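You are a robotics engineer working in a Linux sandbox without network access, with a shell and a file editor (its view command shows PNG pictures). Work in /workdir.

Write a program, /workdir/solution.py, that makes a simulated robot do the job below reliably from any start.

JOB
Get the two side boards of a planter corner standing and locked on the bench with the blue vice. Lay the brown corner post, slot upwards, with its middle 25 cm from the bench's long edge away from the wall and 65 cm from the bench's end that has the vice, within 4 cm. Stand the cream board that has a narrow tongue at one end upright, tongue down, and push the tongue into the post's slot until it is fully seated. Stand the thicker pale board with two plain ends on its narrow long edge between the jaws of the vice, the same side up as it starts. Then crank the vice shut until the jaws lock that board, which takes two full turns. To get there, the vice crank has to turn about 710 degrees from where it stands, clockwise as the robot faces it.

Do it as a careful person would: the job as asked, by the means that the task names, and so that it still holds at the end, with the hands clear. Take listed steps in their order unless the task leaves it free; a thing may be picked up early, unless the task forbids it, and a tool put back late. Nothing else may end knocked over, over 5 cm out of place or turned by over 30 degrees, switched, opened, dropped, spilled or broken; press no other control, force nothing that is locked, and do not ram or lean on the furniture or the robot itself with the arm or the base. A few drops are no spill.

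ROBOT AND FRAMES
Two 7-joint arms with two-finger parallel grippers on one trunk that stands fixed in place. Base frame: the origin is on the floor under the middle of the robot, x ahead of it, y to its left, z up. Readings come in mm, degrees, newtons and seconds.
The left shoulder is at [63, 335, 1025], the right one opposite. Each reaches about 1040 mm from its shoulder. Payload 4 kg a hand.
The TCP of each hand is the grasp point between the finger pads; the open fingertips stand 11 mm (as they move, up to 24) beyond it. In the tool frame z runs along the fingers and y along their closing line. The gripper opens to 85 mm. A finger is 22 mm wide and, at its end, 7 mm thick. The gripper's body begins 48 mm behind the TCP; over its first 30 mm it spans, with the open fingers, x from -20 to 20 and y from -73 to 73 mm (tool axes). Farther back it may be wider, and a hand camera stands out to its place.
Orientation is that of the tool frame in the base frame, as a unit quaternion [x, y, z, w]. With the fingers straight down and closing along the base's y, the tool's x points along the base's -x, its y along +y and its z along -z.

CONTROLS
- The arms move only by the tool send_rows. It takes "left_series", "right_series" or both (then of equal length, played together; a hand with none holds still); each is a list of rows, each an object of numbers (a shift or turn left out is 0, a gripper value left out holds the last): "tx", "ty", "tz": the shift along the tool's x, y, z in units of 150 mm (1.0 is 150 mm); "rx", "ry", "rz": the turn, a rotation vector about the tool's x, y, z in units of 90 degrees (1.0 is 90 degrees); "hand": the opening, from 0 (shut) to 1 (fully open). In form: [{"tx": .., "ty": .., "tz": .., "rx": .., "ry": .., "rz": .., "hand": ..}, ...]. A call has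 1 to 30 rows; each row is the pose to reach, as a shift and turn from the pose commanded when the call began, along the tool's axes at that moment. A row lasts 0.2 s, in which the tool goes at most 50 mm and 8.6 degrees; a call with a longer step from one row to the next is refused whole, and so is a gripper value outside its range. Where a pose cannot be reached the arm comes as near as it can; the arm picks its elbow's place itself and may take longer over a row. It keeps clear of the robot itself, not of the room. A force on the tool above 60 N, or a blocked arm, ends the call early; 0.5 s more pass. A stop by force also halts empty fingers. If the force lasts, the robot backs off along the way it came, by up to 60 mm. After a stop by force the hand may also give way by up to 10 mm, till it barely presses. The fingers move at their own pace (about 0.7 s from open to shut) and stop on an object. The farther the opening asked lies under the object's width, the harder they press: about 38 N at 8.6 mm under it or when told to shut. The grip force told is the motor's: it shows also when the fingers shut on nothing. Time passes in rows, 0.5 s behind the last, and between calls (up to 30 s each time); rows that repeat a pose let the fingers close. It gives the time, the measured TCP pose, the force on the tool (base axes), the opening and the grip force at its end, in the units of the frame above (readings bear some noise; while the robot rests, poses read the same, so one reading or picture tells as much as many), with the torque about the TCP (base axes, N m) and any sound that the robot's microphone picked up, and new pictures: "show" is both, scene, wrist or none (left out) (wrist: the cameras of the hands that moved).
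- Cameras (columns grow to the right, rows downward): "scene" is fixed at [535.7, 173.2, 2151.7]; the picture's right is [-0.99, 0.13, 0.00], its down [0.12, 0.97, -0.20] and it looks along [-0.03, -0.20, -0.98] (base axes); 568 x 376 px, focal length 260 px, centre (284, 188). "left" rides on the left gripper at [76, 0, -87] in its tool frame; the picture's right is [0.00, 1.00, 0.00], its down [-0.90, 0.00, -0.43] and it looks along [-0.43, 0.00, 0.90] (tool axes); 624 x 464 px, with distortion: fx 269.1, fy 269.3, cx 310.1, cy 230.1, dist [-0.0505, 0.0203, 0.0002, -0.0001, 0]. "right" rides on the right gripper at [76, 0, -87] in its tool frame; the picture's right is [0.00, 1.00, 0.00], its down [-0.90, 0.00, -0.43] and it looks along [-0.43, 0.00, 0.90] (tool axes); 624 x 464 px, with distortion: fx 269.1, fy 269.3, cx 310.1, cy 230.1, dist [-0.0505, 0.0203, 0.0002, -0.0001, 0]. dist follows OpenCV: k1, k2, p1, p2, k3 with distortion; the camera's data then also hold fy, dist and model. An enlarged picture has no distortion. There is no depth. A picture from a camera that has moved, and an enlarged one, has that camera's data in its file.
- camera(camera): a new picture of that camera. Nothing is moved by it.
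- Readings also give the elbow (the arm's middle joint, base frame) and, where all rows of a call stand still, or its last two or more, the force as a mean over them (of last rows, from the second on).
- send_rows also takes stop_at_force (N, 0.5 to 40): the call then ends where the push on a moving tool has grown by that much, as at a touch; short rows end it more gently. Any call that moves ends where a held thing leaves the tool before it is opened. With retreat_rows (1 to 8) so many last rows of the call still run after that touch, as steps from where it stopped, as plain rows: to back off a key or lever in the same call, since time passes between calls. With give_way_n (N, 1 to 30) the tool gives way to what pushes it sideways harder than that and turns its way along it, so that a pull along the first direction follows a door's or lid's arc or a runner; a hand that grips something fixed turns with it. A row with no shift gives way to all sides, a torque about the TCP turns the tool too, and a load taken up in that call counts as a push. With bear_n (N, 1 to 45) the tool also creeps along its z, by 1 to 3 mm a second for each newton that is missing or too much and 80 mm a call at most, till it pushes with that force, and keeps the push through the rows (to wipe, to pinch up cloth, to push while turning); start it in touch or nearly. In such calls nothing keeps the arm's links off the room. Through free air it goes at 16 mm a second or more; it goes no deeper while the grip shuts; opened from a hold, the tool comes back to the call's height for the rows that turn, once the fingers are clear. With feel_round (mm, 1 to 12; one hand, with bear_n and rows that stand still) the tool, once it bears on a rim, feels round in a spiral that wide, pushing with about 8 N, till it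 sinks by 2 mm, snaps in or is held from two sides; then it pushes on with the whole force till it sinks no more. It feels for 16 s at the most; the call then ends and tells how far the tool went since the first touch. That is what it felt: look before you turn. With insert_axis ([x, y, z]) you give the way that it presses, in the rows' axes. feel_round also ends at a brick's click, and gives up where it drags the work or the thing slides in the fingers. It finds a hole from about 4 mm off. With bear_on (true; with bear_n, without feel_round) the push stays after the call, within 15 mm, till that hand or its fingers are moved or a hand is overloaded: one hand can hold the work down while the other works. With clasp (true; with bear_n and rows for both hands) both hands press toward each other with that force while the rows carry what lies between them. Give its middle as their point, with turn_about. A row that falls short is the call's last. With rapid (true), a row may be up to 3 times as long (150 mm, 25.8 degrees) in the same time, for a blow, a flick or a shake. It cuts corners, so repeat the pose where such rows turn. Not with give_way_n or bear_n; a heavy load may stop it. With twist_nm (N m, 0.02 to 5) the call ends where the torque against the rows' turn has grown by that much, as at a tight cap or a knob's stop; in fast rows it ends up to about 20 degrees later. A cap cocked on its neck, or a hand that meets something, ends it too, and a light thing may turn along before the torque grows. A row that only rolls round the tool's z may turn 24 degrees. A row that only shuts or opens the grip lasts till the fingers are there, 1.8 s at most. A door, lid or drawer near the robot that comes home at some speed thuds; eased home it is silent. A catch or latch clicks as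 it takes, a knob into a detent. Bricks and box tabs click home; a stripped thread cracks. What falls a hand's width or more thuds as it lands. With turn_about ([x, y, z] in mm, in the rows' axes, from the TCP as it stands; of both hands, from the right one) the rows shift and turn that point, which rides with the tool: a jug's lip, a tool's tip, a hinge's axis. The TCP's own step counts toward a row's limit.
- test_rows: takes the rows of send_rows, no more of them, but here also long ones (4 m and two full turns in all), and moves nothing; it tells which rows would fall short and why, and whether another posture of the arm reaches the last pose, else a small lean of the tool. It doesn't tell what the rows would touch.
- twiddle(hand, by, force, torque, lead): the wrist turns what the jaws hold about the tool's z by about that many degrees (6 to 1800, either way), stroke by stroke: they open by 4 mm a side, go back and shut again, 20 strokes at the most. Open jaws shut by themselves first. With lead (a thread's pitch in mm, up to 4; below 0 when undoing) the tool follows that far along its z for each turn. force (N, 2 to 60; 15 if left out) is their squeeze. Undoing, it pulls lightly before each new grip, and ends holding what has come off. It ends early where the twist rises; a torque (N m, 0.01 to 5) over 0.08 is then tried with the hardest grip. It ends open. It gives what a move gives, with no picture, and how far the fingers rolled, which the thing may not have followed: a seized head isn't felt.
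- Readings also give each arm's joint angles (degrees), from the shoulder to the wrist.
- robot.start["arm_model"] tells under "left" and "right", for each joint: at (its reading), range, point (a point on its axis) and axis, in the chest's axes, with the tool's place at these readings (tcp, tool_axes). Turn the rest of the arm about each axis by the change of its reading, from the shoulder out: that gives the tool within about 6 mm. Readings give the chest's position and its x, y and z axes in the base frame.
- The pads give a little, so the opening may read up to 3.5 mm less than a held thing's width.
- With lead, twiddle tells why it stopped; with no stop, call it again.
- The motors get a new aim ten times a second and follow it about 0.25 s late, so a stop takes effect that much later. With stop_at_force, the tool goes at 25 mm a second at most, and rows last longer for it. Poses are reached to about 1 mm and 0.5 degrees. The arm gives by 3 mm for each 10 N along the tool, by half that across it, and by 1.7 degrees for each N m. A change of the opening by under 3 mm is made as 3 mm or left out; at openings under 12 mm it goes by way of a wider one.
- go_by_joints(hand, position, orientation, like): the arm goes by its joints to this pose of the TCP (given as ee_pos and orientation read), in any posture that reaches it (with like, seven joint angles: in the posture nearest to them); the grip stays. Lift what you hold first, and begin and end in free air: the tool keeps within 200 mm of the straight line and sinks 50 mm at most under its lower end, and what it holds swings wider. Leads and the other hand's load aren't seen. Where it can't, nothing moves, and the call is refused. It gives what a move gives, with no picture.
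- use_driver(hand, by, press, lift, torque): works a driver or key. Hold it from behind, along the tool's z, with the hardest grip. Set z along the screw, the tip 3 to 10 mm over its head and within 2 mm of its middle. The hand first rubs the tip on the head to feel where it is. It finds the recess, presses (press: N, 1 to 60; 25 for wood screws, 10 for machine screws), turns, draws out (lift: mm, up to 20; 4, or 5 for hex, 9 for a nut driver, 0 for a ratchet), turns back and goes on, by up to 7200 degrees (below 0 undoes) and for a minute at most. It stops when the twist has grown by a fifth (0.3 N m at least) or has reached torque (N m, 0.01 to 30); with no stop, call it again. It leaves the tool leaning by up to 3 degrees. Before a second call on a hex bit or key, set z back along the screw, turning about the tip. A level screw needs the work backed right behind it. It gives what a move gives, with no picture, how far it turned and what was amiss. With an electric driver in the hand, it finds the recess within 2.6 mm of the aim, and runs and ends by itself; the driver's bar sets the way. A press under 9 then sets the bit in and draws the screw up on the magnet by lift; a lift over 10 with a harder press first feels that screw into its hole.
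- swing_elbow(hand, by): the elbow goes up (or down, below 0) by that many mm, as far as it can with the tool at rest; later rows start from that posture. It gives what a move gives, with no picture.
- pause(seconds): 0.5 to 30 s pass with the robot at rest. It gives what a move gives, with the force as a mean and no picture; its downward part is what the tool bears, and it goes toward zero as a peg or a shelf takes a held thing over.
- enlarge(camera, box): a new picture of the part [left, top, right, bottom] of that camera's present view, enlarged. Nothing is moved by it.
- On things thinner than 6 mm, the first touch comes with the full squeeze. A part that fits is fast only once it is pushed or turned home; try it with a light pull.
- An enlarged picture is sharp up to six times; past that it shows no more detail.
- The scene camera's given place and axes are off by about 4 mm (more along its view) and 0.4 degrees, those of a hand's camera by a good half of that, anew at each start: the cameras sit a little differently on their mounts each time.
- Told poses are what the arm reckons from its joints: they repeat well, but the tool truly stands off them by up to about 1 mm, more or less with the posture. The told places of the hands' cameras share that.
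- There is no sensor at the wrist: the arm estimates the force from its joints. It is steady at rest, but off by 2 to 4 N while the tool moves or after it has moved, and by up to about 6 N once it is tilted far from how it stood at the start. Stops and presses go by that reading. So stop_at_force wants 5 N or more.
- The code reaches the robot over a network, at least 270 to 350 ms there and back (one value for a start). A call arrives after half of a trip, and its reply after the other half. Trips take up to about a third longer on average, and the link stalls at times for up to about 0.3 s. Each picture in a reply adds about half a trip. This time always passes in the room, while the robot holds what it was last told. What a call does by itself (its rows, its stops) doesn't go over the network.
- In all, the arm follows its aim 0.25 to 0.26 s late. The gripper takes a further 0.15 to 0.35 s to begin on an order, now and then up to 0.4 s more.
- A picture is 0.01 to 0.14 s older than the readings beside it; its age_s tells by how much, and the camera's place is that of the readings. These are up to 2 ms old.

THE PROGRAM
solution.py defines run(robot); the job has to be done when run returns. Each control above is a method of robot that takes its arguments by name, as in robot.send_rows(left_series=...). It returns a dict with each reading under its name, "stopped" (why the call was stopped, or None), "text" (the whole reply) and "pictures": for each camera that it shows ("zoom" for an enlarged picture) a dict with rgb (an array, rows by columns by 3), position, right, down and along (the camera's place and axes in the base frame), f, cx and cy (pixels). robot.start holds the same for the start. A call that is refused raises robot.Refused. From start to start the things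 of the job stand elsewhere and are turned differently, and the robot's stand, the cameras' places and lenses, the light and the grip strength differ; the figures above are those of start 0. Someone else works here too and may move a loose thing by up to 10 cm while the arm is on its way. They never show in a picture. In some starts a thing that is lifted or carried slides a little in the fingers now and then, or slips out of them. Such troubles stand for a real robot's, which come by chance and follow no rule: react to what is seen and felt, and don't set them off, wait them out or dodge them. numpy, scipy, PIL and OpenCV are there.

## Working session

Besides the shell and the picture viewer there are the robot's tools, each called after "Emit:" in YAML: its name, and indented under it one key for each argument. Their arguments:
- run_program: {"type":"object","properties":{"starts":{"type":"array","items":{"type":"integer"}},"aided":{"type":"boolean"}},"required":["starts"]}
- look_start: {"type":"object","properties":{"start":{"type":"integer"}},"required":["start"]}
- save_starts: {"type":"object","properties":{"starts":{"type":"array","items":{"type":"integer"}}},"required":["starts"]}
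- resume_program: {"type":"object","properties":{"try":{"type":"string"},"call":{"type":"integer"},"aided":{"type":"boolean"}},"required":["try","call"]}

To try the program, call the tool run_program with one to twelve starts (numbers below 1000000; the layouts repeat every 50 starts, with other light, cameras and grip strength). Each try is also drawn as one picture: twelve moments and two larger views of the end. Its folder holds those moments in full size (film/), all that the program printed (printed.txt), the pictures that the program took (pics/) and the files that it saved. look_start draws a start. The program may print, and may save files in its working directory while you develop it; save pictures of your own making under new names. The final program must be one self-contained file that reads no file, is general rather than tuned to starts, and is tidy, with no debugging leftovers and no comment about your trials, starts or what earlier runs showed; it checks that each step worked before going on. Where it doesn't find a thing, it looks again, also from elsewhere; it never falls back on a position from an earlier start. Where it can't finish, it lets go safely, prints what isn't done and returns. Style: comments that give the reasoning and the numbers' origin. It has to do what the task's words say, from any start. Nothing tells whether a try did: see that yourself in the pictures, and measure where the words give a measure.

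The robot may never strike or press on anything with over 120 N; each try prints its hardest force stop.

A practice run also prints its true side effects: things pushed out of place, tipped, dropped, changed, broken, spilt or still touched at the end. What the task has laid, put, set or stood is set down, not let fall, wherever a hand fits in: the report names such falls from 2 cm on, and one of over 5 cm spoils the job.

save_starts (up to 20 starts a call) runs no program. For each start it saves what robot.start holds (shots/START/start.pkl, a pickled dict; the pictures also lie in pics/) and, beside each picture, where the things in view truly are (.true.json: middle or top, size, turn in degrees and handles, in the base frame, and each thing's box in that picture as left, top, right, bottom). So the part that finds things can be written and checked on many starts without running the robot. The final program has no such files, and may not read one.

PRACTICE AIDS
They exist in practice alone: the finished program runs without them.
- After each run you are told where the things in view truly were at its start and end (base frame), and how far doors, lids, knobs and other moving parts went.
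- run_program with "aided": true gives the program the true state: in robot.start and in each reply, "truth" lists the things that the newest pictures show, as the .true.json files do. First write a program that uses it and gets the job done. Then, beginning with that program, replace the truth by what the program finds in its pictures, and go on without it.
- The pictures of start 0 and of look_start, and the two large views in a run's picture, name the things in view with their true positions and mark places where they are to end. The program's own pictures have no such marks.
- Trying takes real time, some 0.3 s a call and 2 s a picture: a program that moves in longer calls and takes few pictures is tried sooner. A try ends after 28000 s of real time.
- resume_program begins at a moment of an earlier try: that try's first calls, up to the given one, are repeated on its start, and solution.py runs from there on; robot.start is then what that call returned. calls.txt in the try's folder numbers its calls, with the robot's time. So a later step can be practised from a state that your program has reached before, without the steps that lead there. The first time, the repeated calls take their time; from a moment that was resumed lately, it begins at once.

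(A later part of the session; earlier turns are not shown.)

```bash
cd /workdir; cat src/p0*.py src/p1*.py src/p2*.py src/p7*.py
```

```text
"""Set up the planter corner: lay the post, seat the tongued board, clamp the plain board.

All poses are 4x4 matrices in the robot's base frame; lengths are mm and angles degrees.
"""
import contextlib
import functools
import heapq
import itertools
from dataclasses import dataclass, replace

import cv2
import numpy as np
from scipy import fft, ndimage
from scipy.spatial.transform import Rotation


# ---------------------------------------------------------------------------- geometry

BEVEL = 2.0     # of the boards' edges


def shift(x=0.0, y=0.0, z=0.0):
    pose = np.eye(4)
    pose[:3, 3] = x, y, z
    return pose


def turn(x=0.0, y=0.0, z=0.0):
    """The turn by the rotation vector (x, y, z)."""
    pose = np.eye(4)
    pose[:3, :3] = cv2.Rodrigues(np.radians([float(x), float(y), float(z)]))[0]
    return pose


def invert(pose):
    inverse = np.eye(4)
    inverse[:3, :3] = pose[:3, :3].T
    inverse[:3, 3] = -pose[:3, :3].T @ pose[:3, 3]
    return inverse


def apply(pose, points):
    return np.asarray(points, float) @ pose[:3, :3].T + pose[:3, 3]


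def apply_each(poses, points):
    """The points under each of a stack of poses."""
    return points @ poses[:, :3, :3].transpose(0, 2, 1) + poses[:, None, :3, 3]


def stack(rotations, places):
    poses = np.tile(np.eye(4), (len(places), 1, 1))
    poses[:, :3, :3], poses[:, :3, 3] = rotations.as_matrix(), places
    return poses


def place_of(pose):
    return pose[:3, 3]


def turn_of(pose):
    return Rotation.from_matrix(pose[:3, :3]).as_rotvec(degrees=True)


def heading(vector):
    return np.degrees(np.arctan2(vector[1], vector[0]))


def wrap(angle, period=360.0):
    return (angle + period / 2) % period - period / 2


def shortfall(value, enough):
    return np.maximum(0, 1 - value / enough)


def apart(a, b):
    """Distance and angle between two poses."""
    cosine = (np.sum(a[:3, :3] * b[:3, :3]) - 1) / 2
    return np.linalg.norm(a[:3, 3] - b[:3, 3]), np.degrees(np.arccos(np.clip(cosine, -1, 1)))


def line(a, b, step=30.0, angle=7.0):
    """Evenly spaced poses after a, up to b, at most step and angle apart.

    The turn is split into one about the vertical and the rest, so a level y axis (the line
    along which the fingers close) stays level all the way.
    """
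    yaw = wrap(heading(b[:, 1]) - heading(a[:, 1]))
    rest = turn_of(invert(turn(z=yaw) @ a) @ b)
    turned = np.linalg.norm(a[:3, :3] @ rest + (0, 0, yaw))
    count = max(1, int(np.ceil(max(apart(a, b)[0] / step, turned / angle))))
    poses = []
    for share in np.arange(1, count + 1) / count:
        poses.append(turn(z=yaw * share) @ a @ turn(*rest * share))
        poses[-1][:3, 3] = place_of(a) + share * (place_of(b) - place_of(a))
    return poses


def through(poses, step=30.0, angle=7.0):
    return [pose for a, b in zip(poses, poses[1:]) for pose in line(a, b, step, angle)]


def box_edges(box):
    """The twelve edges of a box (x0, x1, y0, y1, z0, z1)."""
    corners = list(itertools.product(box[0:2], box[2:4], box[4:6]))
    return [(corners[i], corners[i | bit]) for i in range(8) for bit in (1, 2, 4) if not i & bit]


def bevel_edges(box, bevel):
    """Both rims of the bevel on each edge of a box, and the normals of the facets that meet there."""
    middle = np.reshape(box, (3, 2)).mean(1)
    for edge in np.array(box_edges(box), float):
        first, second = [normal for normal in np.diag(np.sign(edge.mean(0) - middle)) if normal.any()]
        yield (*edge - bevel * second, first, first + second)
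        yield (*edge - bevel * first, second, first + second)


class Shape:
    """A rigid thing: boxes that fill it, and marks along the edges by which a camera knows it."""

    def __init__(self, boxes, edges=None, spacing=6.0):
        boxes = np.array(boxes, float)
        self.low, self.high = boxes[:, 0::2], boxes[:, 1::2]
        self.size = self.high.max(0) - self.low.min(0)
        marks = []
        for a, b, *facets in edges or [edge for box in boxes for edge in box_edges(box)]:
            length = np.linalg.norm(np.subtract(b, a))
            direction = np.subtract(b, a) / length
            # Corners are rounded and blurred, so the marks keep 3 mm away from them.
            marks += [(a + step * direction, direction, *(facets or np.zeros((2, 3))))
                      for step in np.linspace(3, length - 3, int(np.ceil(length / spacing)) + 1)]
        self.marks, self.mark_directions, *self.facets = np.transpose(marks, (1, 0, 2))

    def mark_weights(self, eye, which=slice(None)):
        """How clearly each mark should show from an eye in the thing's frame; 0 if it is hidden."""
        marks = self.marks[which]
        first, second = ((normals[which] * (eye - marks)).sum(-1) > 0 for normals in self.facets)
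        # A bevel's rim is plain to see on the outline, and faint between two facets in view.
        bevelled = self.facets[0].any()
        weights = np.where(first & second, 0.3, first | second) if bevelled else 1.0
        return weights * ~self.cuts(eye, marks, -BEVEL if bevelled else -0.4)

    def skin(self):
        """Points all over the surface, less than half the thinnest board apart."""
        skin = []
        for low, high in zip(self.low, self.high):
            points = np.array(list(itertools.product(
                *(np.linspace(a, b, int((b - a) // 14) + 2) for a, b in zip(low, high)))))
            skin.append(points[((points == low) | (points == high)).any(1)])
        return np.vstack(skin)

    def distance(self, pose, points):
        """Each point's distance from the thing; below zero inside it."""
        local = apply(invert(pose), points).T
        distance = np.full(len(points), np.inf)
        for low, high in zip(self.low, self.high):
            beyond = np.maximum(low[:, None] - local, local - high[:, None])
            outside = np.sqrt((np.maximum(beyond, 0) ** 2).sum(0))
            distance = np.minimum(distance, outside + np.minimum(beyond.max(0), 0))
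        return distance

    def cuts(self, starts, ends, grow):
        """Whether the thing, grown all round, cuts each of these lines in its own frame."""
        starts, rays = starts[..., None, :], (ends - starts)[..., None, :] + 1e-9
        a, b = (self.low - grow - starts) / rays, (self.high + grow - starts) / rays
        enter, leave = np.minimum(a, b).max(-1), np.maximum(a, b).min(-1)
        return ((enter < leave) & (enter > 0) & (enter < 1)).any(-1)

    def hides(self, pose, eye, points, grow):
        return self.cuts(apply(invert(pose), eye), apply(invert(pose), points), grow)

    def half_height(self, pose):
        """For a shape about its middle: how far it reaches down in a pose, or in each of a stack."""
        return np.abs(pose[..., 2, :3]) @ self.size / 2


def rectangle(x0, x1, y0, y1, z):
    corners = [(x0, y0, z), (x1, y0, z), (x1, y1, z), (x0, y1, z)]
    return list(zip(corners, corners[1:] + corners[:1]))


# ---------------------------------------------------------------------------- the things
# Sizes were measured in close pictures from several sides. Where things stand is found anew
# in every run.

BENCH_Z = 850.0
BENCH_DEPTH = 750.0
BENCH_LENGTH = 2000.0
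# The bench, about the corner of its top by the vice: x toward the wall, y along the front edge.
BENCH = Shape([(0, BENCH_DEPTH, 0, BENCH_LENGTH, -BENCH_Z, 0)],
              [((0, 0, 0), (0, 1300, 0)), ((0, 0, 0), (BENCH_DEPTH, 0, 0))])

# The parts, each about the middle of its bounding box, x along its length and z up as it
# first lies. The slot is in the post's top; the tongue is at the cream board's +x end.
POST_BOX = (-150, 150, -40, 40, -32.5, 32.5)
SLOT_RIM = rectangle(-20, 20, -10, 10, 32.5)
POST = Shape([POST_BOX], box_edges(POST_BOX) + 2 * SLOT_RIM)
SLOT = Shape([POST_BOX], [((-90, y, 32.5), (90, y, 32.5)) for y in (-40, 40)] + 4 * SLOT_RIM, spacing=3.0)
SHOULDER = 61.0
TONGUE_TIP = 99.0
BOARD_BOX = (-99, SHOULDER, -28, 28, -15, 15)
TONGUE_BOX = (SHOULDER, TONGUE_TIP, -20, 20, -10, 10)
TONGUED = Shape([BOARD_BOX, TONGUE_BOX], [*bevel_edges(BOARD_BOX, BEVEL), *bevel_edges(TONGUE_BOX, BEVEL)], 4.0)
PLAIN_BOX = (-130, 130, -22.5, 22.5, -35, 35)
PLAIN = Shape([PLAIN_BOX], [*bevel_edges(PLAIN_BOX, BEVEL)])
# How their tops differ from the bench in light, red and yellow (see View).
COLOURS = {POST: (0.02, 0.075, 0.055), TONGUED: (0.28, -0.055, -0.09), PLAIN: (0.24, -0.045, -0.065)}
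NAMES = {POST: "post", TONGUED: "tongued board", PLAIN: "plain board"}

# The open vice, about the point of the bench top under the middle of its gap, x along the
# screw and away from the crank.
VICE_BED = 50.0
VICE_TOP = 107.0
VICE_BASE = (-130, 102, -78, 78, 0, VICE_BED)
FIXED_LINER = (32.5, 42.5, -84, 84, VICE_BED, VICE_TOP)
MOVING_LINER = (-42.5, -32.5, -84, 84, VICE_BED, VICE_TOP)
JAWS = [(42.5, 103, -79, 79, VICE_BED, VICE_TOP - 3), (-66, -42.5, -79, 79, VICE_BED, VICE_TOP - 3)]
SCREW = [(-130, -106, -27, 27, VICE_BED, 100), (-169, -66, -14, 14, 61, 89)]
VICE = Shape([VICE_BASE, FIXED_LINER, MOVING_LINER, *JAWS, *SCREW],
             [edge for box in (VICE_BASE, FIXED_LINER, MOVING_LINER, *JAWS) for edge in box_edges(box)])

# The crank, in the vice's frame: its axis' height, its radius, and all that its arm sweeps.
CRANK_Z = 75.0
CRANK_RADIUS = 85.0
CRANK_SWEEP = Shape([(-181, -131, -100, 100, CRANK_Z - 100, CRANK_Z + 100)])
HANDLE_WIDTH = 24.0


def handle_pose(vice, angle):
    """The middle of the handle, with the crank turned that far clockwise from the top."""
    return vice @ shift(-221, 0, CRANK_Z) @ turn(x=angle) @ shift(z=CRANK_RADIUS) @ turn(x=-angle)


def fingertip(opening):
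    """How far the fingertips stand beyond the TCP.

    They ride on 57 mm links: 11 mm when open and 24 mm at most, as the gripper's data say.
    """
    return np.sqrt(57.0 ** 2 - (opening / 2 - 5.8) ** 2) - 32.6


@functools.lru_cache(maxsize=None)
def fingers(opening):
    """Both fingers in the tool frame: plate, its thicker back, and the links that carry it."""
    half, tip = opening / 2, fingertip(opening)
    finger = [(-11, 11, half, half + 7, tip - 38, tip),
              (-8, 8, half + 7, half + 13, tip - 38, tip - 7),
              (-18, 18, half, half + 32, -48, tip - 38)]
    return Shape(finger + [(x0, x1, -y1, -y0, z0, z1) for x0, x1, y0, y1, z0, z1 in finger])


# The rest of the hand, from the gripper's data and a picture taken by the other hand.
OPEN = 85
CAMERA_PLACE = (76, 0, -87)
PALM_BOXES = [(-20, 20, -74, 74, -92, -48), (-38, 38, -38, 38, -165, -92), (-56, -38, -18, 18, -120, -82)]
PALM = Shape(PALM_BOXES)
HAND = Shape(PALM_BOXES + [(38, 102, -25, 25, -125, -82)])      # with its camera

# What a hand camera sees of the open fingers: the dark pad's rim and the grey plate behind it.
FINGER_EDGES = [((11, 44.5, -25), (11, 44.5, 11)), ((11, 49.5, -25), (11, 49.5, 11)),
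                ((-11, 42.5, -25), (-11, 42.5, 11)), ((-11, 42.5, 11), (11, 42.5, 11)),
                ((11, 41, 9), (11, 51, 9)), ((11, 43, -25), (11, 51, -25))]
FINGERTIPS = Shape([(-11, 11, 42.5, 49.5, -25, 11), (-11, 11, -49.5, -42.5, -25, 11)],
                   [*FINGER_EDGES, *np.multiply(FINGER_EDGES, (1, -1, 1))], spacing=1.5)


# ---------------------------------------------------------------------------- looking

class Workplace:
    """The robot's two arms and what they know of the bench."""

    def __init__(self, robot):
        self.robot = robot
        self.arms = [Arm(robot, "left"), Arm(robot, "right")]
        self.facing = 0.0               # the way across the bench, once that is known
        self.scene_error = np.zeros(3)
        self.world = None
        self.crank = None

    def park(self, arm):
        """Swing an arm out along the bench's edge, clear of the other arm and the scene camera."""
        yaw = np.clip(self.facing + 90 * np.sign(arm.shoulder[1]), -130, 130)
        yaw = np.sign(arm.shoulder[1]) * max(90, abs(yaw))
        arm.travel(shift(*arm.shoulder[:2]) @ turn(z=yaw) @ hand_pose(340, 0, TRAVEL_Z, 0, 0))

    def send_out(self, arm, pose, posture=None):
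        for other in self.arms:
            if other is not arm:
                self.park(other)
        arm.travel(pose, posture)

    def scene(self):
        for arm in self.arms:
            self.park(arm)
        view = View(self.robot.camera(camera="scene")["pictures"]["scene"])
        view.move(-self.scene_error)
        return view

    def views_of(self, point):
        """Three views of a point by the nearer hand, from places some 20 cm apart."""
        arm = min(self.arms, key=lambda arm: np.linalg.norm(point - arm.shoulder))
        for aside, back in ((0, 60), (20, 120), (-20, 120)):
            self.send_out(arm, arm.viewpoint(point, aside, back))
            yield arm.look()

    def find_vice_roughly(self):
        """In the first picture, else with the arms out of the way, else with the hand cameras."""
        def views():
            yield View(self.robot.start["pictures"]["scene"])
            yield self.scene()
            for y in (-450, 0, 450):
                yield next(self.views_of(np.array([600, y, BENCH_Z])))

        grid = Grid(shift(z=BENCH_Z), 0, 1000, -900, 900, 7.0)
        for view in views():
            if fit := find_vice(view, grid):
                return fit.pose
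        raise Trouble("the vice is nowhere to be seen")

    def survey(self):
        """Find the vice, the bench's edges, the three parts and the room between the rest."""
        vice = self.find_vice_roughly()
        self.facing = heading(vice[:, 0])
        scene = self.scene()
        views = []
        for view in self.views_of(apply(vice, (-60, 60, 0))):
            views.append(view)
            if fit := find_vice(view, Grid(vice, -300, 300, -300, 300, 5.0)):
                break
        else:
            raise Trouble("the hand cameras do not find the vice")
        vice = fit.pose
        # The scene camera is off by up to 15 mm on the bench; the vice shows by how much.
        seen = fit_edges(scene, VICE, vice, level(20, 2))
        if seen.support > 0.6:
            self.scene_error += place_of(seen.pose) - place_of(vice)
            scene.move(place_of(vice) - place_of(seen.pose))

        # The vice is bolted on square and flush with the front edge; the end is searched widely.
        bench = vice @ shift(VICE_BASE[0], -200)
        support = 0
        for view, spans in ((scene, (30, 90, 0, 0, 0, 3)), (views[-1], (10, 90, 0, 0, 0, 0.2))):
            fit = fit_edges(view, BENCH, bench, spans, [(VICE, vice)], pivot=vice)
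            if fit.support > 0.5:
                bench, support = fit.pose, fit.support
        if not support:
            raise Trouble("the bench's edges are not to be seen")

        self.crank = find_crank([scene, *views], vice)
        self.world = World(Clutter(bench), {BENCH: bench, VICE: vice, CRANK_SWEEP: vice,
                                            **{arm.column: shift(*arm.shoulder) for arm in self.arms}})
        for part in NAMES:
            self.find(part, scene, views)
        for view in (scene, *views):
            self.world.clutter.carve(view, self.world.around())

    def spot(self, part, view, near=None):
        """Look for a lying part in a view: within 20 cm of a pose, or all over the bench."""
        bench = self.world[BENCH]
        if near is None:
            grid = Grid(bench, -150, BENCH_DEPTH, 0, 1700, 6.0)
        else:
            grid = Grid(shift(*near[:2, 3], BENCH_Z), -330, 330, -330, 330, 5.0)
        fit = find_part(view, part, bench, grid, self.world.around(part))
        return fit.pose if fit else None

    def hints(self, part, scene):
        """Where a part seems to lie: by the scene picture, then by hand views along the bench."""
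        yield self.spot(part, scene)
        for along in (450, 800, 1150):
            for view in self.views_of(apply(self.world[BENCH], (280, along, 0))):
                yield self.spot(part, view)

    def find(self, part, scene, views):
        """Find a part that lies as at the start, and make sure of it from close by."""
        for hint in self.hints(part, scene):
            for view in () if hint is None else self.views_of(place_of(hint)):
                views.append(view)
                if (pose := self.spot(part, view, hint)) is not None:
                    self.world.poses[part] = pose
                    return
        raise Trouble(f"the {NAMES[part]} is nowhere to be seen")

    def track(self, part, view, distance=12, angle=5):
        """Correct a part's pose by a hand camera's view; False if it is not within those spans."""
        pose, others = self.world[part], self.world.around(part)
        if part is not POST and in_place(self.world, part):
            # Slot and jaws fix the place better than one picture does; it only has to be there.
            return fit_edges(view, part, pose, level(6, 3), others).support > 0.45
        if not on_bench(part, pose):
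            pose, _ = PoseSearch([view], part, self.world[BENCH], others).refine(pose[None].repeat(8, 0), (6, 4, 3))
        fit = fit_edges(view, part, pose, level(distance, angle), others)
        # Only a part on the bench can be shifted lengthwise, which its ends alone would show.
        if fit.support < 0.5 or (fit.ends < 0.3 and on_bench(part, pose)):
            return False
        self.world.poses[part] = fit.pose
        return True

    def find_again(self, part, scene):
        """Find a part that has been moved or has fallen, however it rests now."""
        world, last = self.world, self.world[part]
        if in_place(world, part) and any(self.track(part, view) for view in self.views_of(place_of(last))):
            return
        del world.poses[part]
        for hint in itertools.chain([last], self.hints(part, scene)):
            if hint is None:
                continue
            views = list(self.views_of(place_of(hint)))
            search = PoseSearch(views, part, world[BENCH], world.around())
            lying = [pose for view in views[:2] if (pose := self.spot(part, view, hint)) is not None]
            pose, score = search.refine(np.array([*lying, *search.guesses(place_of(hint))]), (10, 8, 6, 4, 3, 2.5, 2.5))
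            # A part that is there scores over 0.7, and the best of what merely looks like it 0.6.
            if score > 0.66:
                # Top and bottom look alike. The top is still up, or points the way the part toppled.
                away = (place_of(pose) - place_of(last)) * (1, 1, 0)
                if pose[:3, 2] @ (last[:3, 2] + away / (2 * np.linalg.norm(away) + 1)) < 0:
                    pose = pose @ turn(x=180)
                world.poses[part] = settled(part, pose)
                self.track(part, views[0], 8, 3)
                return
        raise Trouble(f"the {NAMES[part]} is nowhere to be seen")

    def review(self, doubted):
        """Check in a scene picture that the loose parts lie where they did; else find them anew."""
        scene = self.scene()
        for part in NAMES:
            pose = self.world[part]
            moved = part in doubted
            if not moved and on_bench(part, pose) and abs(pose[2, 2]) > 0.5:
                seen = self.spot(part, scene, pose)
                moved = (seen is None or apart(seen, pose)[0] > 20
                         or abs(wrap(heading(seen[:, 0]) - heading(pose[:, 0]), 180)) > 8)
            if moved:
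                self.find_again(part, scene)
```

```bash
cd /workdir; cat src/p4*.py src/p5*.py; cat dev/r2.py
```

```text
# ---------------------------------------------------------------------------- the world

class Clutter:
    """Whatever else stands on the bench: the space that no view has shown to be empty."""

    CELL = 10.0
    LEVELS = np.arange(0, 270, 10.0)

    def __init__(self, bench):
        self.grid = Grid(bench, -100, BENCH_DEPTH + 150, -100, 1600, self.CELL)
        self.on_top = within(self.grid.x, self.grid.y, (0, BENCH_DEPTH, 0, BENCH_LENGTH), -15)
        self.bench = bench
        self.empty = np.zeros((*self.grid.x.shape, len(self.LEVELS)), bool)
        self.sheet = np.zeros_like(self.on_top)
        self.solid = self.field = None

    def carve(self, view, known):
        """Mark as empty what lies between the camera and bare wood, or a known thing."""
        colour, seen = view.from_above(self.grid, 0)
        off = colour - bench_colour(view, self.bench, known)
        points = self.grid.points.reshape(-1, 3)
        # The yellow sheet lies flat. Nothing else of its colour holds a 150 mm square.
        yellow = seen & (off[..., 2] > 0.25)
        sheet = ndimage.binary_propagation(ndimage.binary_opening(yellow, np.ones((15, 15))), mask=yellow)
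        self.sheet |= sheet
        explained = ndimage.binary_dilation(sheet, iterations=2) | ~self.on_top
        for shape, pose in known:
            explained |= shape.hides(pose, view.eye, points, 10).reshape(seen.shape)
        # Grey things differ from the wood by 0.08 in hue and black ones by 1 in light. A shaded
        # side differs by half as much, which counts only next to a clear difference. Knots and
        # spots of paint are under 30 mm wide.
        clear = (np.hypot(off[..., 1], off[..., 2]) > 0.045) | (off[..., 0] < -0.6)
        clear = ndimage.binary_opening(clear & seen & ~explained, np.ones((3, 3)))
        faint = (off[..., 1] + off[..., 2] < -0.02) & ~explained
        covered = ndimage.binary_dilation(clear, iterations=10, mask=faint)
        bare = seen & self.on_top & ~ndimage.binary_closing(covered, iterations=3) & ~covered
        for k, height in enumerate(self.LEVELS):
            stretch = (view.eye[2] - BENCH_Z) / max(view.eye[2] - BENCH_Z - height, 1)
            cells = self.grid.indices(view.eye + (points - view.eye) * stretch)
            self.empty[..., k] |= ndimage.map_coordinates(bare, cells, order=0).reshape(bare.shape)
        # Things stand on the bench and overhang by a plug's length at most.
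        feet = ndimage.binary_opening(~self.empty[..., 0] & self.on_top, np.ones((3, 3)))
        solid = ~self.empty & ndimage.binary_dilation(feet, iterations=4)[..., None]
        solid[self.sheet, 0] = True
        solid[self.grid.x > BENCH_DEPTH] = True     # the wall
        self.solid = np.pad(solid, ((0, 0), (0, 0), (0, 12)))
        self.field = None

    def distance(self, points):
        if self.field is None:
            self.field = (ndimage.distance_transform_edt(~self.solid) - 1) * self.CELL
        cells = [*self.grid.indices(points), (points[:, 2] - BENCH_Z) / self.CELL]
        return ndimage.map_coordinates(self.field, cells, order=1, mode="nearest")


class World:
    """Where the things are, or would be after some step, and which parts came there by a fall."""

    def __init__(self, clutter, poses, fallen=()):
        self.clutter = clutter
        self.poses = poses
        self.fallen = set(fallen)

    def __getitem__(self, shape):
        return self.poses[shape]

    def after(self, shape, pose):
        return World(self.clutter, {**self.poses, shape: pose}, self.fallen - {shape})

    def around(self, *left_out):
        """The things on the bench that can hide another, as (shape, pose)."""
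        return [(shape, pose) for shape, pose in self.poses.items()
                if shape in (VICE, *NAMES) and shape not in left_out]

    def distance(self, points, ignore=()):
        distance = self.clutter.distance(points)
        for shape, pose in self.poses.items():
            if shape not in ignore:
                distance = np.minimum(distance, shape.distance(pose, points))
        return distance

    def gaps(self, shape, poses, ignore=()):
        """The room that a shape has at each of these poses."""
        points = apply_each(np.array(poses), shape.skin)
        return self.distance(points.reshape(-1, 3), ignore).reshape(len(poses), -1).min(1)

    def gap(self, shape, poses, ignore=()):
        return self.gaps(shape, poses, ignore).min()


def on_bench(part, pose):
    """Whether a part rests on the bench with one of its faces."""
    return np.abs(pose[2, :3]).max() > 0.9999 and abs(pose[2, 3] - part.half_height(pose) - BENCH_Z) < 1


def lies_well(part, pose):
    """As at the start. The tongued board is as good on its back or on an edge."""
    return on_bench(part, pose) and (abs(pose[2, 0]) < 0.5 if part is TONGUED else pose[2, 2] > 0.5)


def laid_flat(part, pose):
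    """The part at the same place on the bench, with its length level and its z axis up."""
    yaw = heading(pose[:, 0]) if abs(pose[2, 0]) < 0.9 else heading(pose[:, 1]) - 90
    return shift(*pose[:2, 3], BENCH_Z + part.size[2] / 2) @ turn(z=yaw)


def settled(part, pose):
    """The pose made exact if it is, within the search's errors, one that rests on the bench."""
    axis = np.abs(pose[2, :3]).argmax()
    if abs(pose[2, axis]) < np.cos(np.radians(7)) or pose[2, 3] - part.size[axis] / 2 > BENCH_Z + 8:
        return pose
    righting = np.degrees(np.cross(pose[:3, axis] / pose[2, axis], (0, 0, 1)))
    exact = turn(*righting) @ pose
    exact[:3, 3] = *pose[:2, 3], BENCH_Z + part.size[axis] / 2
    return exact


# ---------------------------------------------------------------------------- the arms

# Free travel happens with the TCP this high. It may sink by 50 mm there, and the tallest thing
# is the seated board, at 225 mm over the bench.
TRAVEL_Z = BENCH_Z + 370
HAND_LENGTH = 310.0     # from the wrist to the TCP
WRIST_REACH = 730.0     # from the shoulder to the wrist, stretched
LINK_RADIUS = 55.0


class Trouble(Exception):
    """A step failed in a way that a new look and a new plan may mend."""


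def hand_pose(x, y, z, yaw, tilt):
    """Fingers down, then tilted toward yaw. The camera is on the side that yaw points to."""
    return shift(x, y, z) @ turn(z=yaw) @ turn(x=180) @ turn(y=tilt)


class Chain:
    """An arm's joints. Rows move them by the least change, which is foreseen here."""

    def __init__(self, start, side):
        model = start["arm_model"][side]
        chest = shift(*start["chest position"])
        chest[:3, :3] = np.transpose(start["chest axes"])
        tool = shift(*model["tcp"])
        tool[:3, :3] = Rotation.from_matrix(np.transpose(model["tool_axes"])).as_matrix()
        self.tool = chest @ tool
        self.zero = np.array(model["at"], float)
        self.low, self.high = np.transpose(model["range"])
        self.points = apply(chest, model["point"])
        self.axes = np.array(model["axis"]) @ chest[:3, :3].T
        self.axes /= np.linalg.norm(self.axes, axis=1)[:, None]
        self.twists = np.zeros((7, 4, 4))
        self.twists[:, :3, :3] = np.cross(np.eye(3), self.axes[:, None])
        self.twists[:, :3, 3] = np.cross(self.points, self.axes)
        self.squares = self.twists @ self.twists
        self.shoulder = np.array([*self.points[0, :2], self.points[1, 2]])
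        self.column = Shape([(-55, 55, -55, 55, -300, 400)])    # its base and upright upper arm
        self.solved = {}

    def forward(self, joints):
        """For rows of joint angles: the tool's pose, and each joint's point and axis."""
        angles = np.radians(joints - self.zero)[..., None, None]
        frames = np.eye(4) + np.sin(angles) * self.twists + (1 - np.cos(angles)) * self.squares
        for k in range(1, 7):
            frames[:, k] = frames[:, k - 1] @ frames[:, k]
        turns = frames[..., :3, :3]
        points = (turns @ self.points[..., None])[..., 0] + frames[..., :3, 3]
        return frames[:, 6] @ self.tool, points, (turns @ self.axes[..., None])[..., 0]

    def settle(self, joints, pose, rounds):
        """Damped least squares toward a pose; the joints, and whether each row got there."""
        for _ in range(rounds):
            tool, points, axes = self.forward(joints)
            rest = pose[:3, :3] @ tool[:, :3, :3].transpose(0, 2, 1)
            error = np.hstack([(place_of(pose) - tool[:, :3, 3]) / HAND_LENGTH,
                               (rest - rest.transpose(0, 2, 1))[:, [2, 0, 1], [1, 2, 0]] / 2])
            levers = (tool[:, None, :3, 3] - points) / HAND_LENGTH
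            slopes = np.concatenate([np.cross(axes, levers), axes], 2)
            normal = slopes.transpose(0, 2, 1) @ slopes + 1e-3 * np.eye(6)
            step = np.degrees(slopes @ np.linalg.solve(normal, error[..., None]))[..., 0]
            step /= np.maximum(1, np.abs(step).max(1, keepdims=True) / 25)
            joints = np.clip(joints + step, self.low, self.high)
        return joints, (np.linalg.norm(error, axis=1) < 0.02) & (np.trace(rest, axis1=1, axis2=2) > 2)

    def postures(self, pose):
        """Elbow-up postures that reach a pose, with the elbow swung more or less to a side."""
        key = pose.round(2).tobytes()
        if key not in self.solved:
            toward = self.axes[0, 2] * heading(apply(pose, (0, 0, -HAND_LENGTH)) - self.shoulder)
            seeds = [(toward - swing, 25, swing, 75, 0, 60, roll)
                     for swing in (0, -35, 35, -70, 70) for roll in (-120, 0, 120)]
            joints, reached = self.settle(np.array(seeds, float), pose, 14)
            self.solved[key] = joints[reached]
        return self.solved[key]

    def trace(self, joints, poses):
        """Follow the poses from several postures; the tracks of those that get through."""
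        tracks = np.empty((len(joints), 0, 7))
        for pose in poses:
            if not len(joints):
                break
            moved, reached = self.settle(joints, pose, 3)
            # At a limit, or where a joint has to race, the real arm leaves the foreseen way.
            reached &= (self.room(moved).min(1) > 3) & (np.abs(moved - joints).max(1) < 45)
            joints = moved[reached]
            tracks = np.concatenate([tracks[reached], joints[:, None]], 1)
        return tracks

    def room(self, joints):
        return np.minimum(joints - self.low, self.high - joints)

    def spine(self, track):
        """Points along the links from the upper arm to the hand, for each posture of a track."""
        tool, points, _ = self.forward(track)
        ends = [points[:, 1], points[:, 3], points[:, 5], tool[:, :3, 3] - 200 * tool[:, :3, 2]]
        return np.vstack([a + share * (b - a) for a, b in zip(ends, ends[1:])
                          for share in (0.4, 0.6, 0.8, 1)])

    def stretch(self, pose):
        return np.linalg.norm(apply(pose, (0, 0, -HAND_LENGTH)) - self.shoulder)

    def reaches(self, pose):
        return 260 < self.stretch(pose) < WRIST_REACH - 6 and len(self.postures(pose)) > 0

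    def in_reach(self, pose):
        """The pose, moved level as little as it takes for the elbow to be well inside its range."""
        wrist = apply(pose, (0, 0, -HAND_LENGTH)) - self.shoulder
        radius = np.hypot(*wrist[:2])
        limits = np.sqrt(np.maximum(np.square((290, WRIST_REACH - 15)) - wrist[2] ** 2, 0))
        return shift(*wrist[:2] * (np.clip(radius, *limits) / radius - 1)) @ pose

    def raised(self, pose):
        """An easy pose at travel height over this one, with the hand rolled the same way."""
        offset = pose[:2, 3] - self.shoulder[:2]
        yaw, radius = heading(offset), np.clip(np.linalg.norm(offset), 400, 580)
        roll = heading(pose[:, 1]) + 90 - yaw
        return (shift(*self.shoulder[:2]) @ turn(z=yaw) @ hand_pose(radius, 0, TRAVEL_Z, 0, 25)
                @ turn(z=-roll))


class Arm(Chain):
    """One arm of the robot, with its latest readings and its camera."""

    def __init__(self, robot, side):
        super().__init__(robot.start, side)
        self.robot, self.side = robot, side
        self.read(robot.start)
        self.ordered = self.pose
        self.mount = invert(self.pose) @ camera_pose(robot.start["pictures"][side])
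        self.errors = []

    def read(self, reply):
        def get(name):
            return reply[f"{self.side}_{name}"]

        self.pose = shift(*get("ee_pos"))
        self.pose[:3, :3] = Rotation.from_quat(get("orientation")).as_matrix()
        self.joints = np.array(get("joint angles"), float)
        self.force = np.array(get("ft_force"), float)
        self.opening = get("gripper_width")
        self.squeeze = get("gripper_force")
        self.stopped = reply.get("stopped")
        return reply

    def series(self, poses, base):
        steps = [invert(base) @ pose for pose in poses]
        return {f"{self.side}_series": [
            dict(zip(("tx", "ty", "tz", "rx", "ry", "rz"), map(float, (*place_of(step) / 150, *turn_of(step) / 90))))
            for step in steps]}

    def send(self, poses, base, **options):
        """One call. The robot counts its rows from the pose last ordered, which base stands for."""
        try:
            self.read(self.robot.send_rows(**self.series(poses, base), **options))
        except self.robot.Refused as refusal:
            raise Trouble(f"the robot refused a move ({refusal})") from refusal
        self.ordered = self.pose if self.stopped else self.ordered @ invert(base) @ poses[-1]

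    def relax(self):
        """The arm is soft, about 1.2 N a mm: take the order back to where the hand really is."""
        if np.greater(apart(self.ordered, self.pose), (2, 1)).any():
            self.send(line(self.ordered, self.pose)[:30], self.ordered)
        self.ordered = self.pose

    def go(self, *waypoints, step=30.0, **options):
        """Move through the waypoints in straight lines; False if the hand did not get through."""
        poses = through([self.pose, *waypoints], step)
        while poses:
            batch, poses = poses[:30], poses[30:]
            self.send(batch, self.pose, **options)
            if not self.stopped and np.greater(apart(self.pose, batch[-1]), (8, 3)).any():
                self.relax()
                self.stopped = "it fell short"
            if self.stopped:
                return False
        return True

    def move(self, *waypoints, step=30.0):
        """Move through what should be free air."""
        if not self.go(*waypoints, step=step):
            raise Trouble(f"the {self.side} hand was stopped ({self.stopped})")

    def feel(self, *waypoints, force=10, step=5.0):
        """Move slowly; True if the hand or its load touched something on the way.

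        The force reading is off by up to 4 N in motion, so a touch is 10 N.
        """
        return not self.go(*waypoints, step=step, stop_at_force=force)

    def can_follow(self, waypoints):
        """The robot's own verdict, which knows its body better than the chain does."""
        poses = through([self.pose, *waypoints], 100.0, 25.0)[:30]
        reply = self.robot.test_rows(**self.series(poses, self.pose))
        return not reply.get(f"{self.side} hand would fall short")

    def set_fingers(self, opening):
        self.read(self.robot.send_rows(**{f"{self.side}_series": [{"hand": min(1.0, opening / OPEN)}]}))

    def rise(self):
        if self.pose[2, 3] < TRAVEL_Z - 10 and not self.go(self.raised(self.pose)):
            raise Trouble(f"the {self.side} hand met something on its way up")

    def travel(self, pose, posture=None):
        """Go by the joints to a raised pose. A long swing is made in stages that keep high."""
        self.rise()
        posture = self.postures(pose)[0] if posture is None else posture
        if np.abs(posture - self.joints).max() < 3:
            return
        for stages in (1, 2, 4):
            try:
                for joints in np.linspace(self.joints, posture, stages + 1)[1:]:
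                    aim = self.forward(joints[None])[0][0]
                    aim[2, 3] = max(aim[2, 3], TRAVEL_Z)
                    self.read(self.robot.go_by_joints(
                        hand=self.side, position=place_of(aim).tolist(), like=joints.tolist(),
                        orientation=Rotation.from_matrix(aim[:3, :3]).as_quat().tolist()))
                    self.ordered = self.pose
                break
            except self.robot.Refused:
                continue
        if apart(self.pose, pose)[0] > 10:
            raise Trouble(f"the {self.side} arm found no way to its next place")

    def look(self):
        """A new picture, and the tool's pose at its moment.

        The camera sits some 2 mm and 0.3 degrees off its told place, and the post leaves only
        2.5 mm on either side, so every sight of the open fingertips is used to correct that.
        """
        picture = self.robot.camera(camera=self.side)["pictures"][self.side]
        told = camera_pose(picture)
        self.pose = told @ invert(self.mount)
        if self.opening > OPEN - 1:
            fit = fit_edges(View(picture), FINGERTIPS, self.pose, (7, 7, 7, 0, 0, 1.5), pivot=told)
            if fit.support > 0.7:
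                error = invert(told) @ self.pose @ invert(fit.pose) @ told
                self.errors.append([*place_of(error), *turn_of(error)])
        error = np.median(self.errors or [np.zeros(6)], 0)
        hand = [(PALM, self.pose), (fingers(round(min(self.opening, OPEN))), self.pose)]
        return View(picture, shift(*error[:3]) @ turn(*error[3:]), hand)

    def viewpoint(self, target, aside=0.0, back=60.0):
        """A raised pose from which the camera looks at a point of the bench."""
        toward = target[:2] - self.shoulder[:2]
        yaw = heading(toward) + aside
        radius = np.clip(np.linalg.norm(toward) - back, 320, 620)
        x, y = self.shoulder[:2] + radius * np.array([np.cos(np.radians(yaw)), np.sin(np.radians(yaw))])
        # The camera looks 25 degrees below the fingers, from about 110 mm over the TCP.
        beyond = np.linalg.norm(toward) - radius - 30
        tilt = 25 + np.degrees(np.arctan2(beyond, TRAVEL_Z + 110 - BENCH_Z))
        return hand_pose(x, y, TRAVEL_Z, yaw - aside, tilt)


# ======================= development hooks (not part of the final program)
import pickle, time, sys
np.set_printoptions(suppress=True, precision=1, linewidth=200)
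_TN = {POST: 'mortised post', TONGUED: 'tenoned rail', PLAIN: 'door rail'}
_KEY = {BENCH: 'bench', VICE: 'vice', CRANK_SWEEP: 'sweep', POST: 'post', PLAIN: 'plain', TONGUED: 'tongued', SLOT: 'slot', FINGERTIPS: 'tips', PALM: 'palm'}
_log = open('log.txt', 'w'); _S = dict(truth={}, n=0, t=0, calls=0); _fits = []
def L(*a): print('%5.0f c%d' % (_S['t'], _S['calls']), *a, file=_log, flush=True)
def _say(t):
    if t is None: return '-'
    if isinstance(t, Cranking): return 'crank %s %.1f %s' % (t.arm.side, t.cost, t.tool[:3, 2].round(2).tolist())
    g = t.grip.entry; tilt = np.degrees(np.arctan2(g[0, 2], -g[2, 2])); lean = np.degrees(np.arcsin(g[2, 1]))
    return '%s%s%s%.1f t%d x%d%s%s h%d' % (NAMES[t.part][:2], {BENCH: 'b', POST: 'S', VICE: 'V'}[t.base], t.arm.side[0].upper(), t.cost, round(tilt), g[0, 3], ' l%d' % round(lean) if abs(lean) > 1 else '', ' drag' if t.grip.drags else '', max(p[2, 3] for p in t.carry) - t.carry[0][2, 3]) + (' END' if abs(t.goal[2, 0]) > .5 and t.base is BENCH else '')
def _held(rep, h):
    if rep[h + '_gripper_force'] < 10 and not rep['stopped']: return ''
    T = shift(*rep[h + '_ee_pos']); T[:3, :3] = Rotation.from_quat(rep[h + '_orientation']).as_matrix()
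    ts = [t for t in rep.get('truth', []) if t['name'] in _TN.values()]
    if not ts: return ''
    t = min(ts, key=lambda t: np.linalg.norm(t['centre'] - place_of(T)))
    return 'HELD %s %s z%d t%s' % (t['name'][:3], apply(invert(T), t['centre']).round().astype(int), t['centre'][2], t.get('tilt'))
class _Spy:
    def __init__(s, r): s.r = r; s.start = r.start; s.Refused = r.Refused; s.note(r.start)
    def note(s, rep):
        for t in rep.get('truth', []): _S['truth'][t['name']] = t
        _S['t'] = rep.get('time_s', _S['t'])
    def __getattr__(s, name):
        def call(**k):
            try: rep = getattr(s.r, name)(**k)
            except s.Refused as e: L('REFUSED', name, e); raise
            _S['calls'] += 1; s.note(rep)
            if name == 'camera': _S['pic'] = rep['pictures'][k['camera']]; _S['n'] += 1
            if name == 'send_rows':
                h = 'left' if 'left_series' in k else 'right'; rows = k[h + '_series']
                L(' ', h[0], len(rows), {a: b for a, b in k.items() if 'series' not in a and a != 'insert_axis'} or '', rows[0] if 'hand' in rows[0] else '', np.array(rep[h + '_ee_pos']), 'F', np.array(rep[h + '_ft_force']), 'w', rep[h + '_gripper_width'], rep[h + '_gripper_force'], _held(rep, h), rep['stopped'] or '', *[(a, b) for a, b in rep.items() if 'sound' in a or 'hear' in a or 'felt' in a])
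            if name == 'go_by_joints': L('  joints', k['hand'][0], np.array(rep[k['hand'] + '_ee_pos']), rep['stopped'] or '') if rep['stopped'] else 0
            if name == 'test_rows' and any('short' in a for a in rep): L('test', rep['text'][:300])
            return rep
        return call
_view_init = View.__init__
def _init(s, picture, correction=np.eye(4), blinds=()):
    _view_init(s, picture, correction, blinds); s.n = _S['n']; s.args = (picture, correction, [p for _, p in blinds][:1], _S.get('opening'))
View.__init__ = _init
_look = Arm.look
def _l(s):
    _S['opening'] = s.opening; v = _look(s); _S['tool'] = s.pose
    return v
Arm.look = _l
_fit_edges = fit_edges
def _err(shape, pose):
    t = _S['truth'].get(_TN.get(POST if shape is SLOT else shape))
    if not t: return ''
    return 'err %s yaw %.1f tilt %s/%.1f' % (place_of(pose) - t['centre'], wrap(heading(pose[:, 1]) - 90 - t['yaw'], 180), t.get('tilt'), np.degrees(np.arccos(min(1, abs(pose[2, 2])))))
_views = {}
def fit_edges(view, shape, pose, spans, others=(), pivot=None):
    f = _fit_edges(view, shape, pose, spans, others, pivot); who = sys._getframe(1).f_code.co_name
    if shape is not FINGERTIPS:
        _views[view.n] = (view.args, view.pose)
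        _fits.append(dict(n=view.n, who=who, shape=_KEY[shape], pose=pose, spans=spans, others=[(_KEY[s], p) for s, p in others], pivot=pivot, out=f.pose, support=f.support, ends=f.ends, truth=dict(_S['truth'])))
    if who not in ('find_part', 'look', '<listcomp>'):
        L('fit', view.n, who, _KEY[shape], 'sup %.2f ends %.2f' % (f.support, f.ends), 'by', place_of(invert(pose) @ f.pose), turn_of(invert(pose) @ f.pose), _err(shape, f.pose))
    return f
_spot = Workplace.spot
def _sp(s, part, view, near=None):
    f = _spot(s, part, view, near); _views[view.n] = (view.args, view.pose)
    g = [e for e in _fits if f is not None and e['out'] is f]
    _fits.append(dict(n=view.n, who='spot', shape=_KEY[part], pose=near, others=[(_KEY[a], p) for a, p in s.world.around(part)], bench=s.world[BENCH], out=f, truth=dict(_S['truth'])))
    L('spot', view.n, _KEY[part], *(['sup %.2f ends %.2f' % (g[0]['support'], g[0]['ends']), _err(part, f)] if f is not None else ['NONE']))
    return f
Workplace.spot = _sp
_worlds = []
def _wrap(name):
    inner = globals()[name]
    def f(world, *a):
        t = time.time(); p = inner(world, *a); L('PLAN', _say(p), '%.0fs' % (time.time() - t)); _S.setdefault('plans', []).append(_say(p))
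        _worlds.append(dict(poses={_KEY[k]: v for k, v in world.poses.items() if k in _KEY}, solid=np.packbits(world.clutter.solid), shape=world.clutter.solid.shape))
        return p
    globals()[name] = f
_wrap('plan_next'); _wrap('plan_cranking')
_print = print
def print(*a, **k):
    _print(*a, **k)
    if not k: L('##', *a)
_run = run
def run(robot):
    t = time.time()
    try: _run(_Spy(robot))
    finally:
        _print(' | '.join(_S.get('plans', [])), 'sim %.0f s, %d calls, %d pics' % (_S['t'], _S['calls'], _S['n']))
        pickle.dump(dict(views=_views, fits=_fits, worlds=_worlds, start={k: v for k, v in robot.start.items() if k != 'pictures'}), open('dump.pkl', 'wb'))
```

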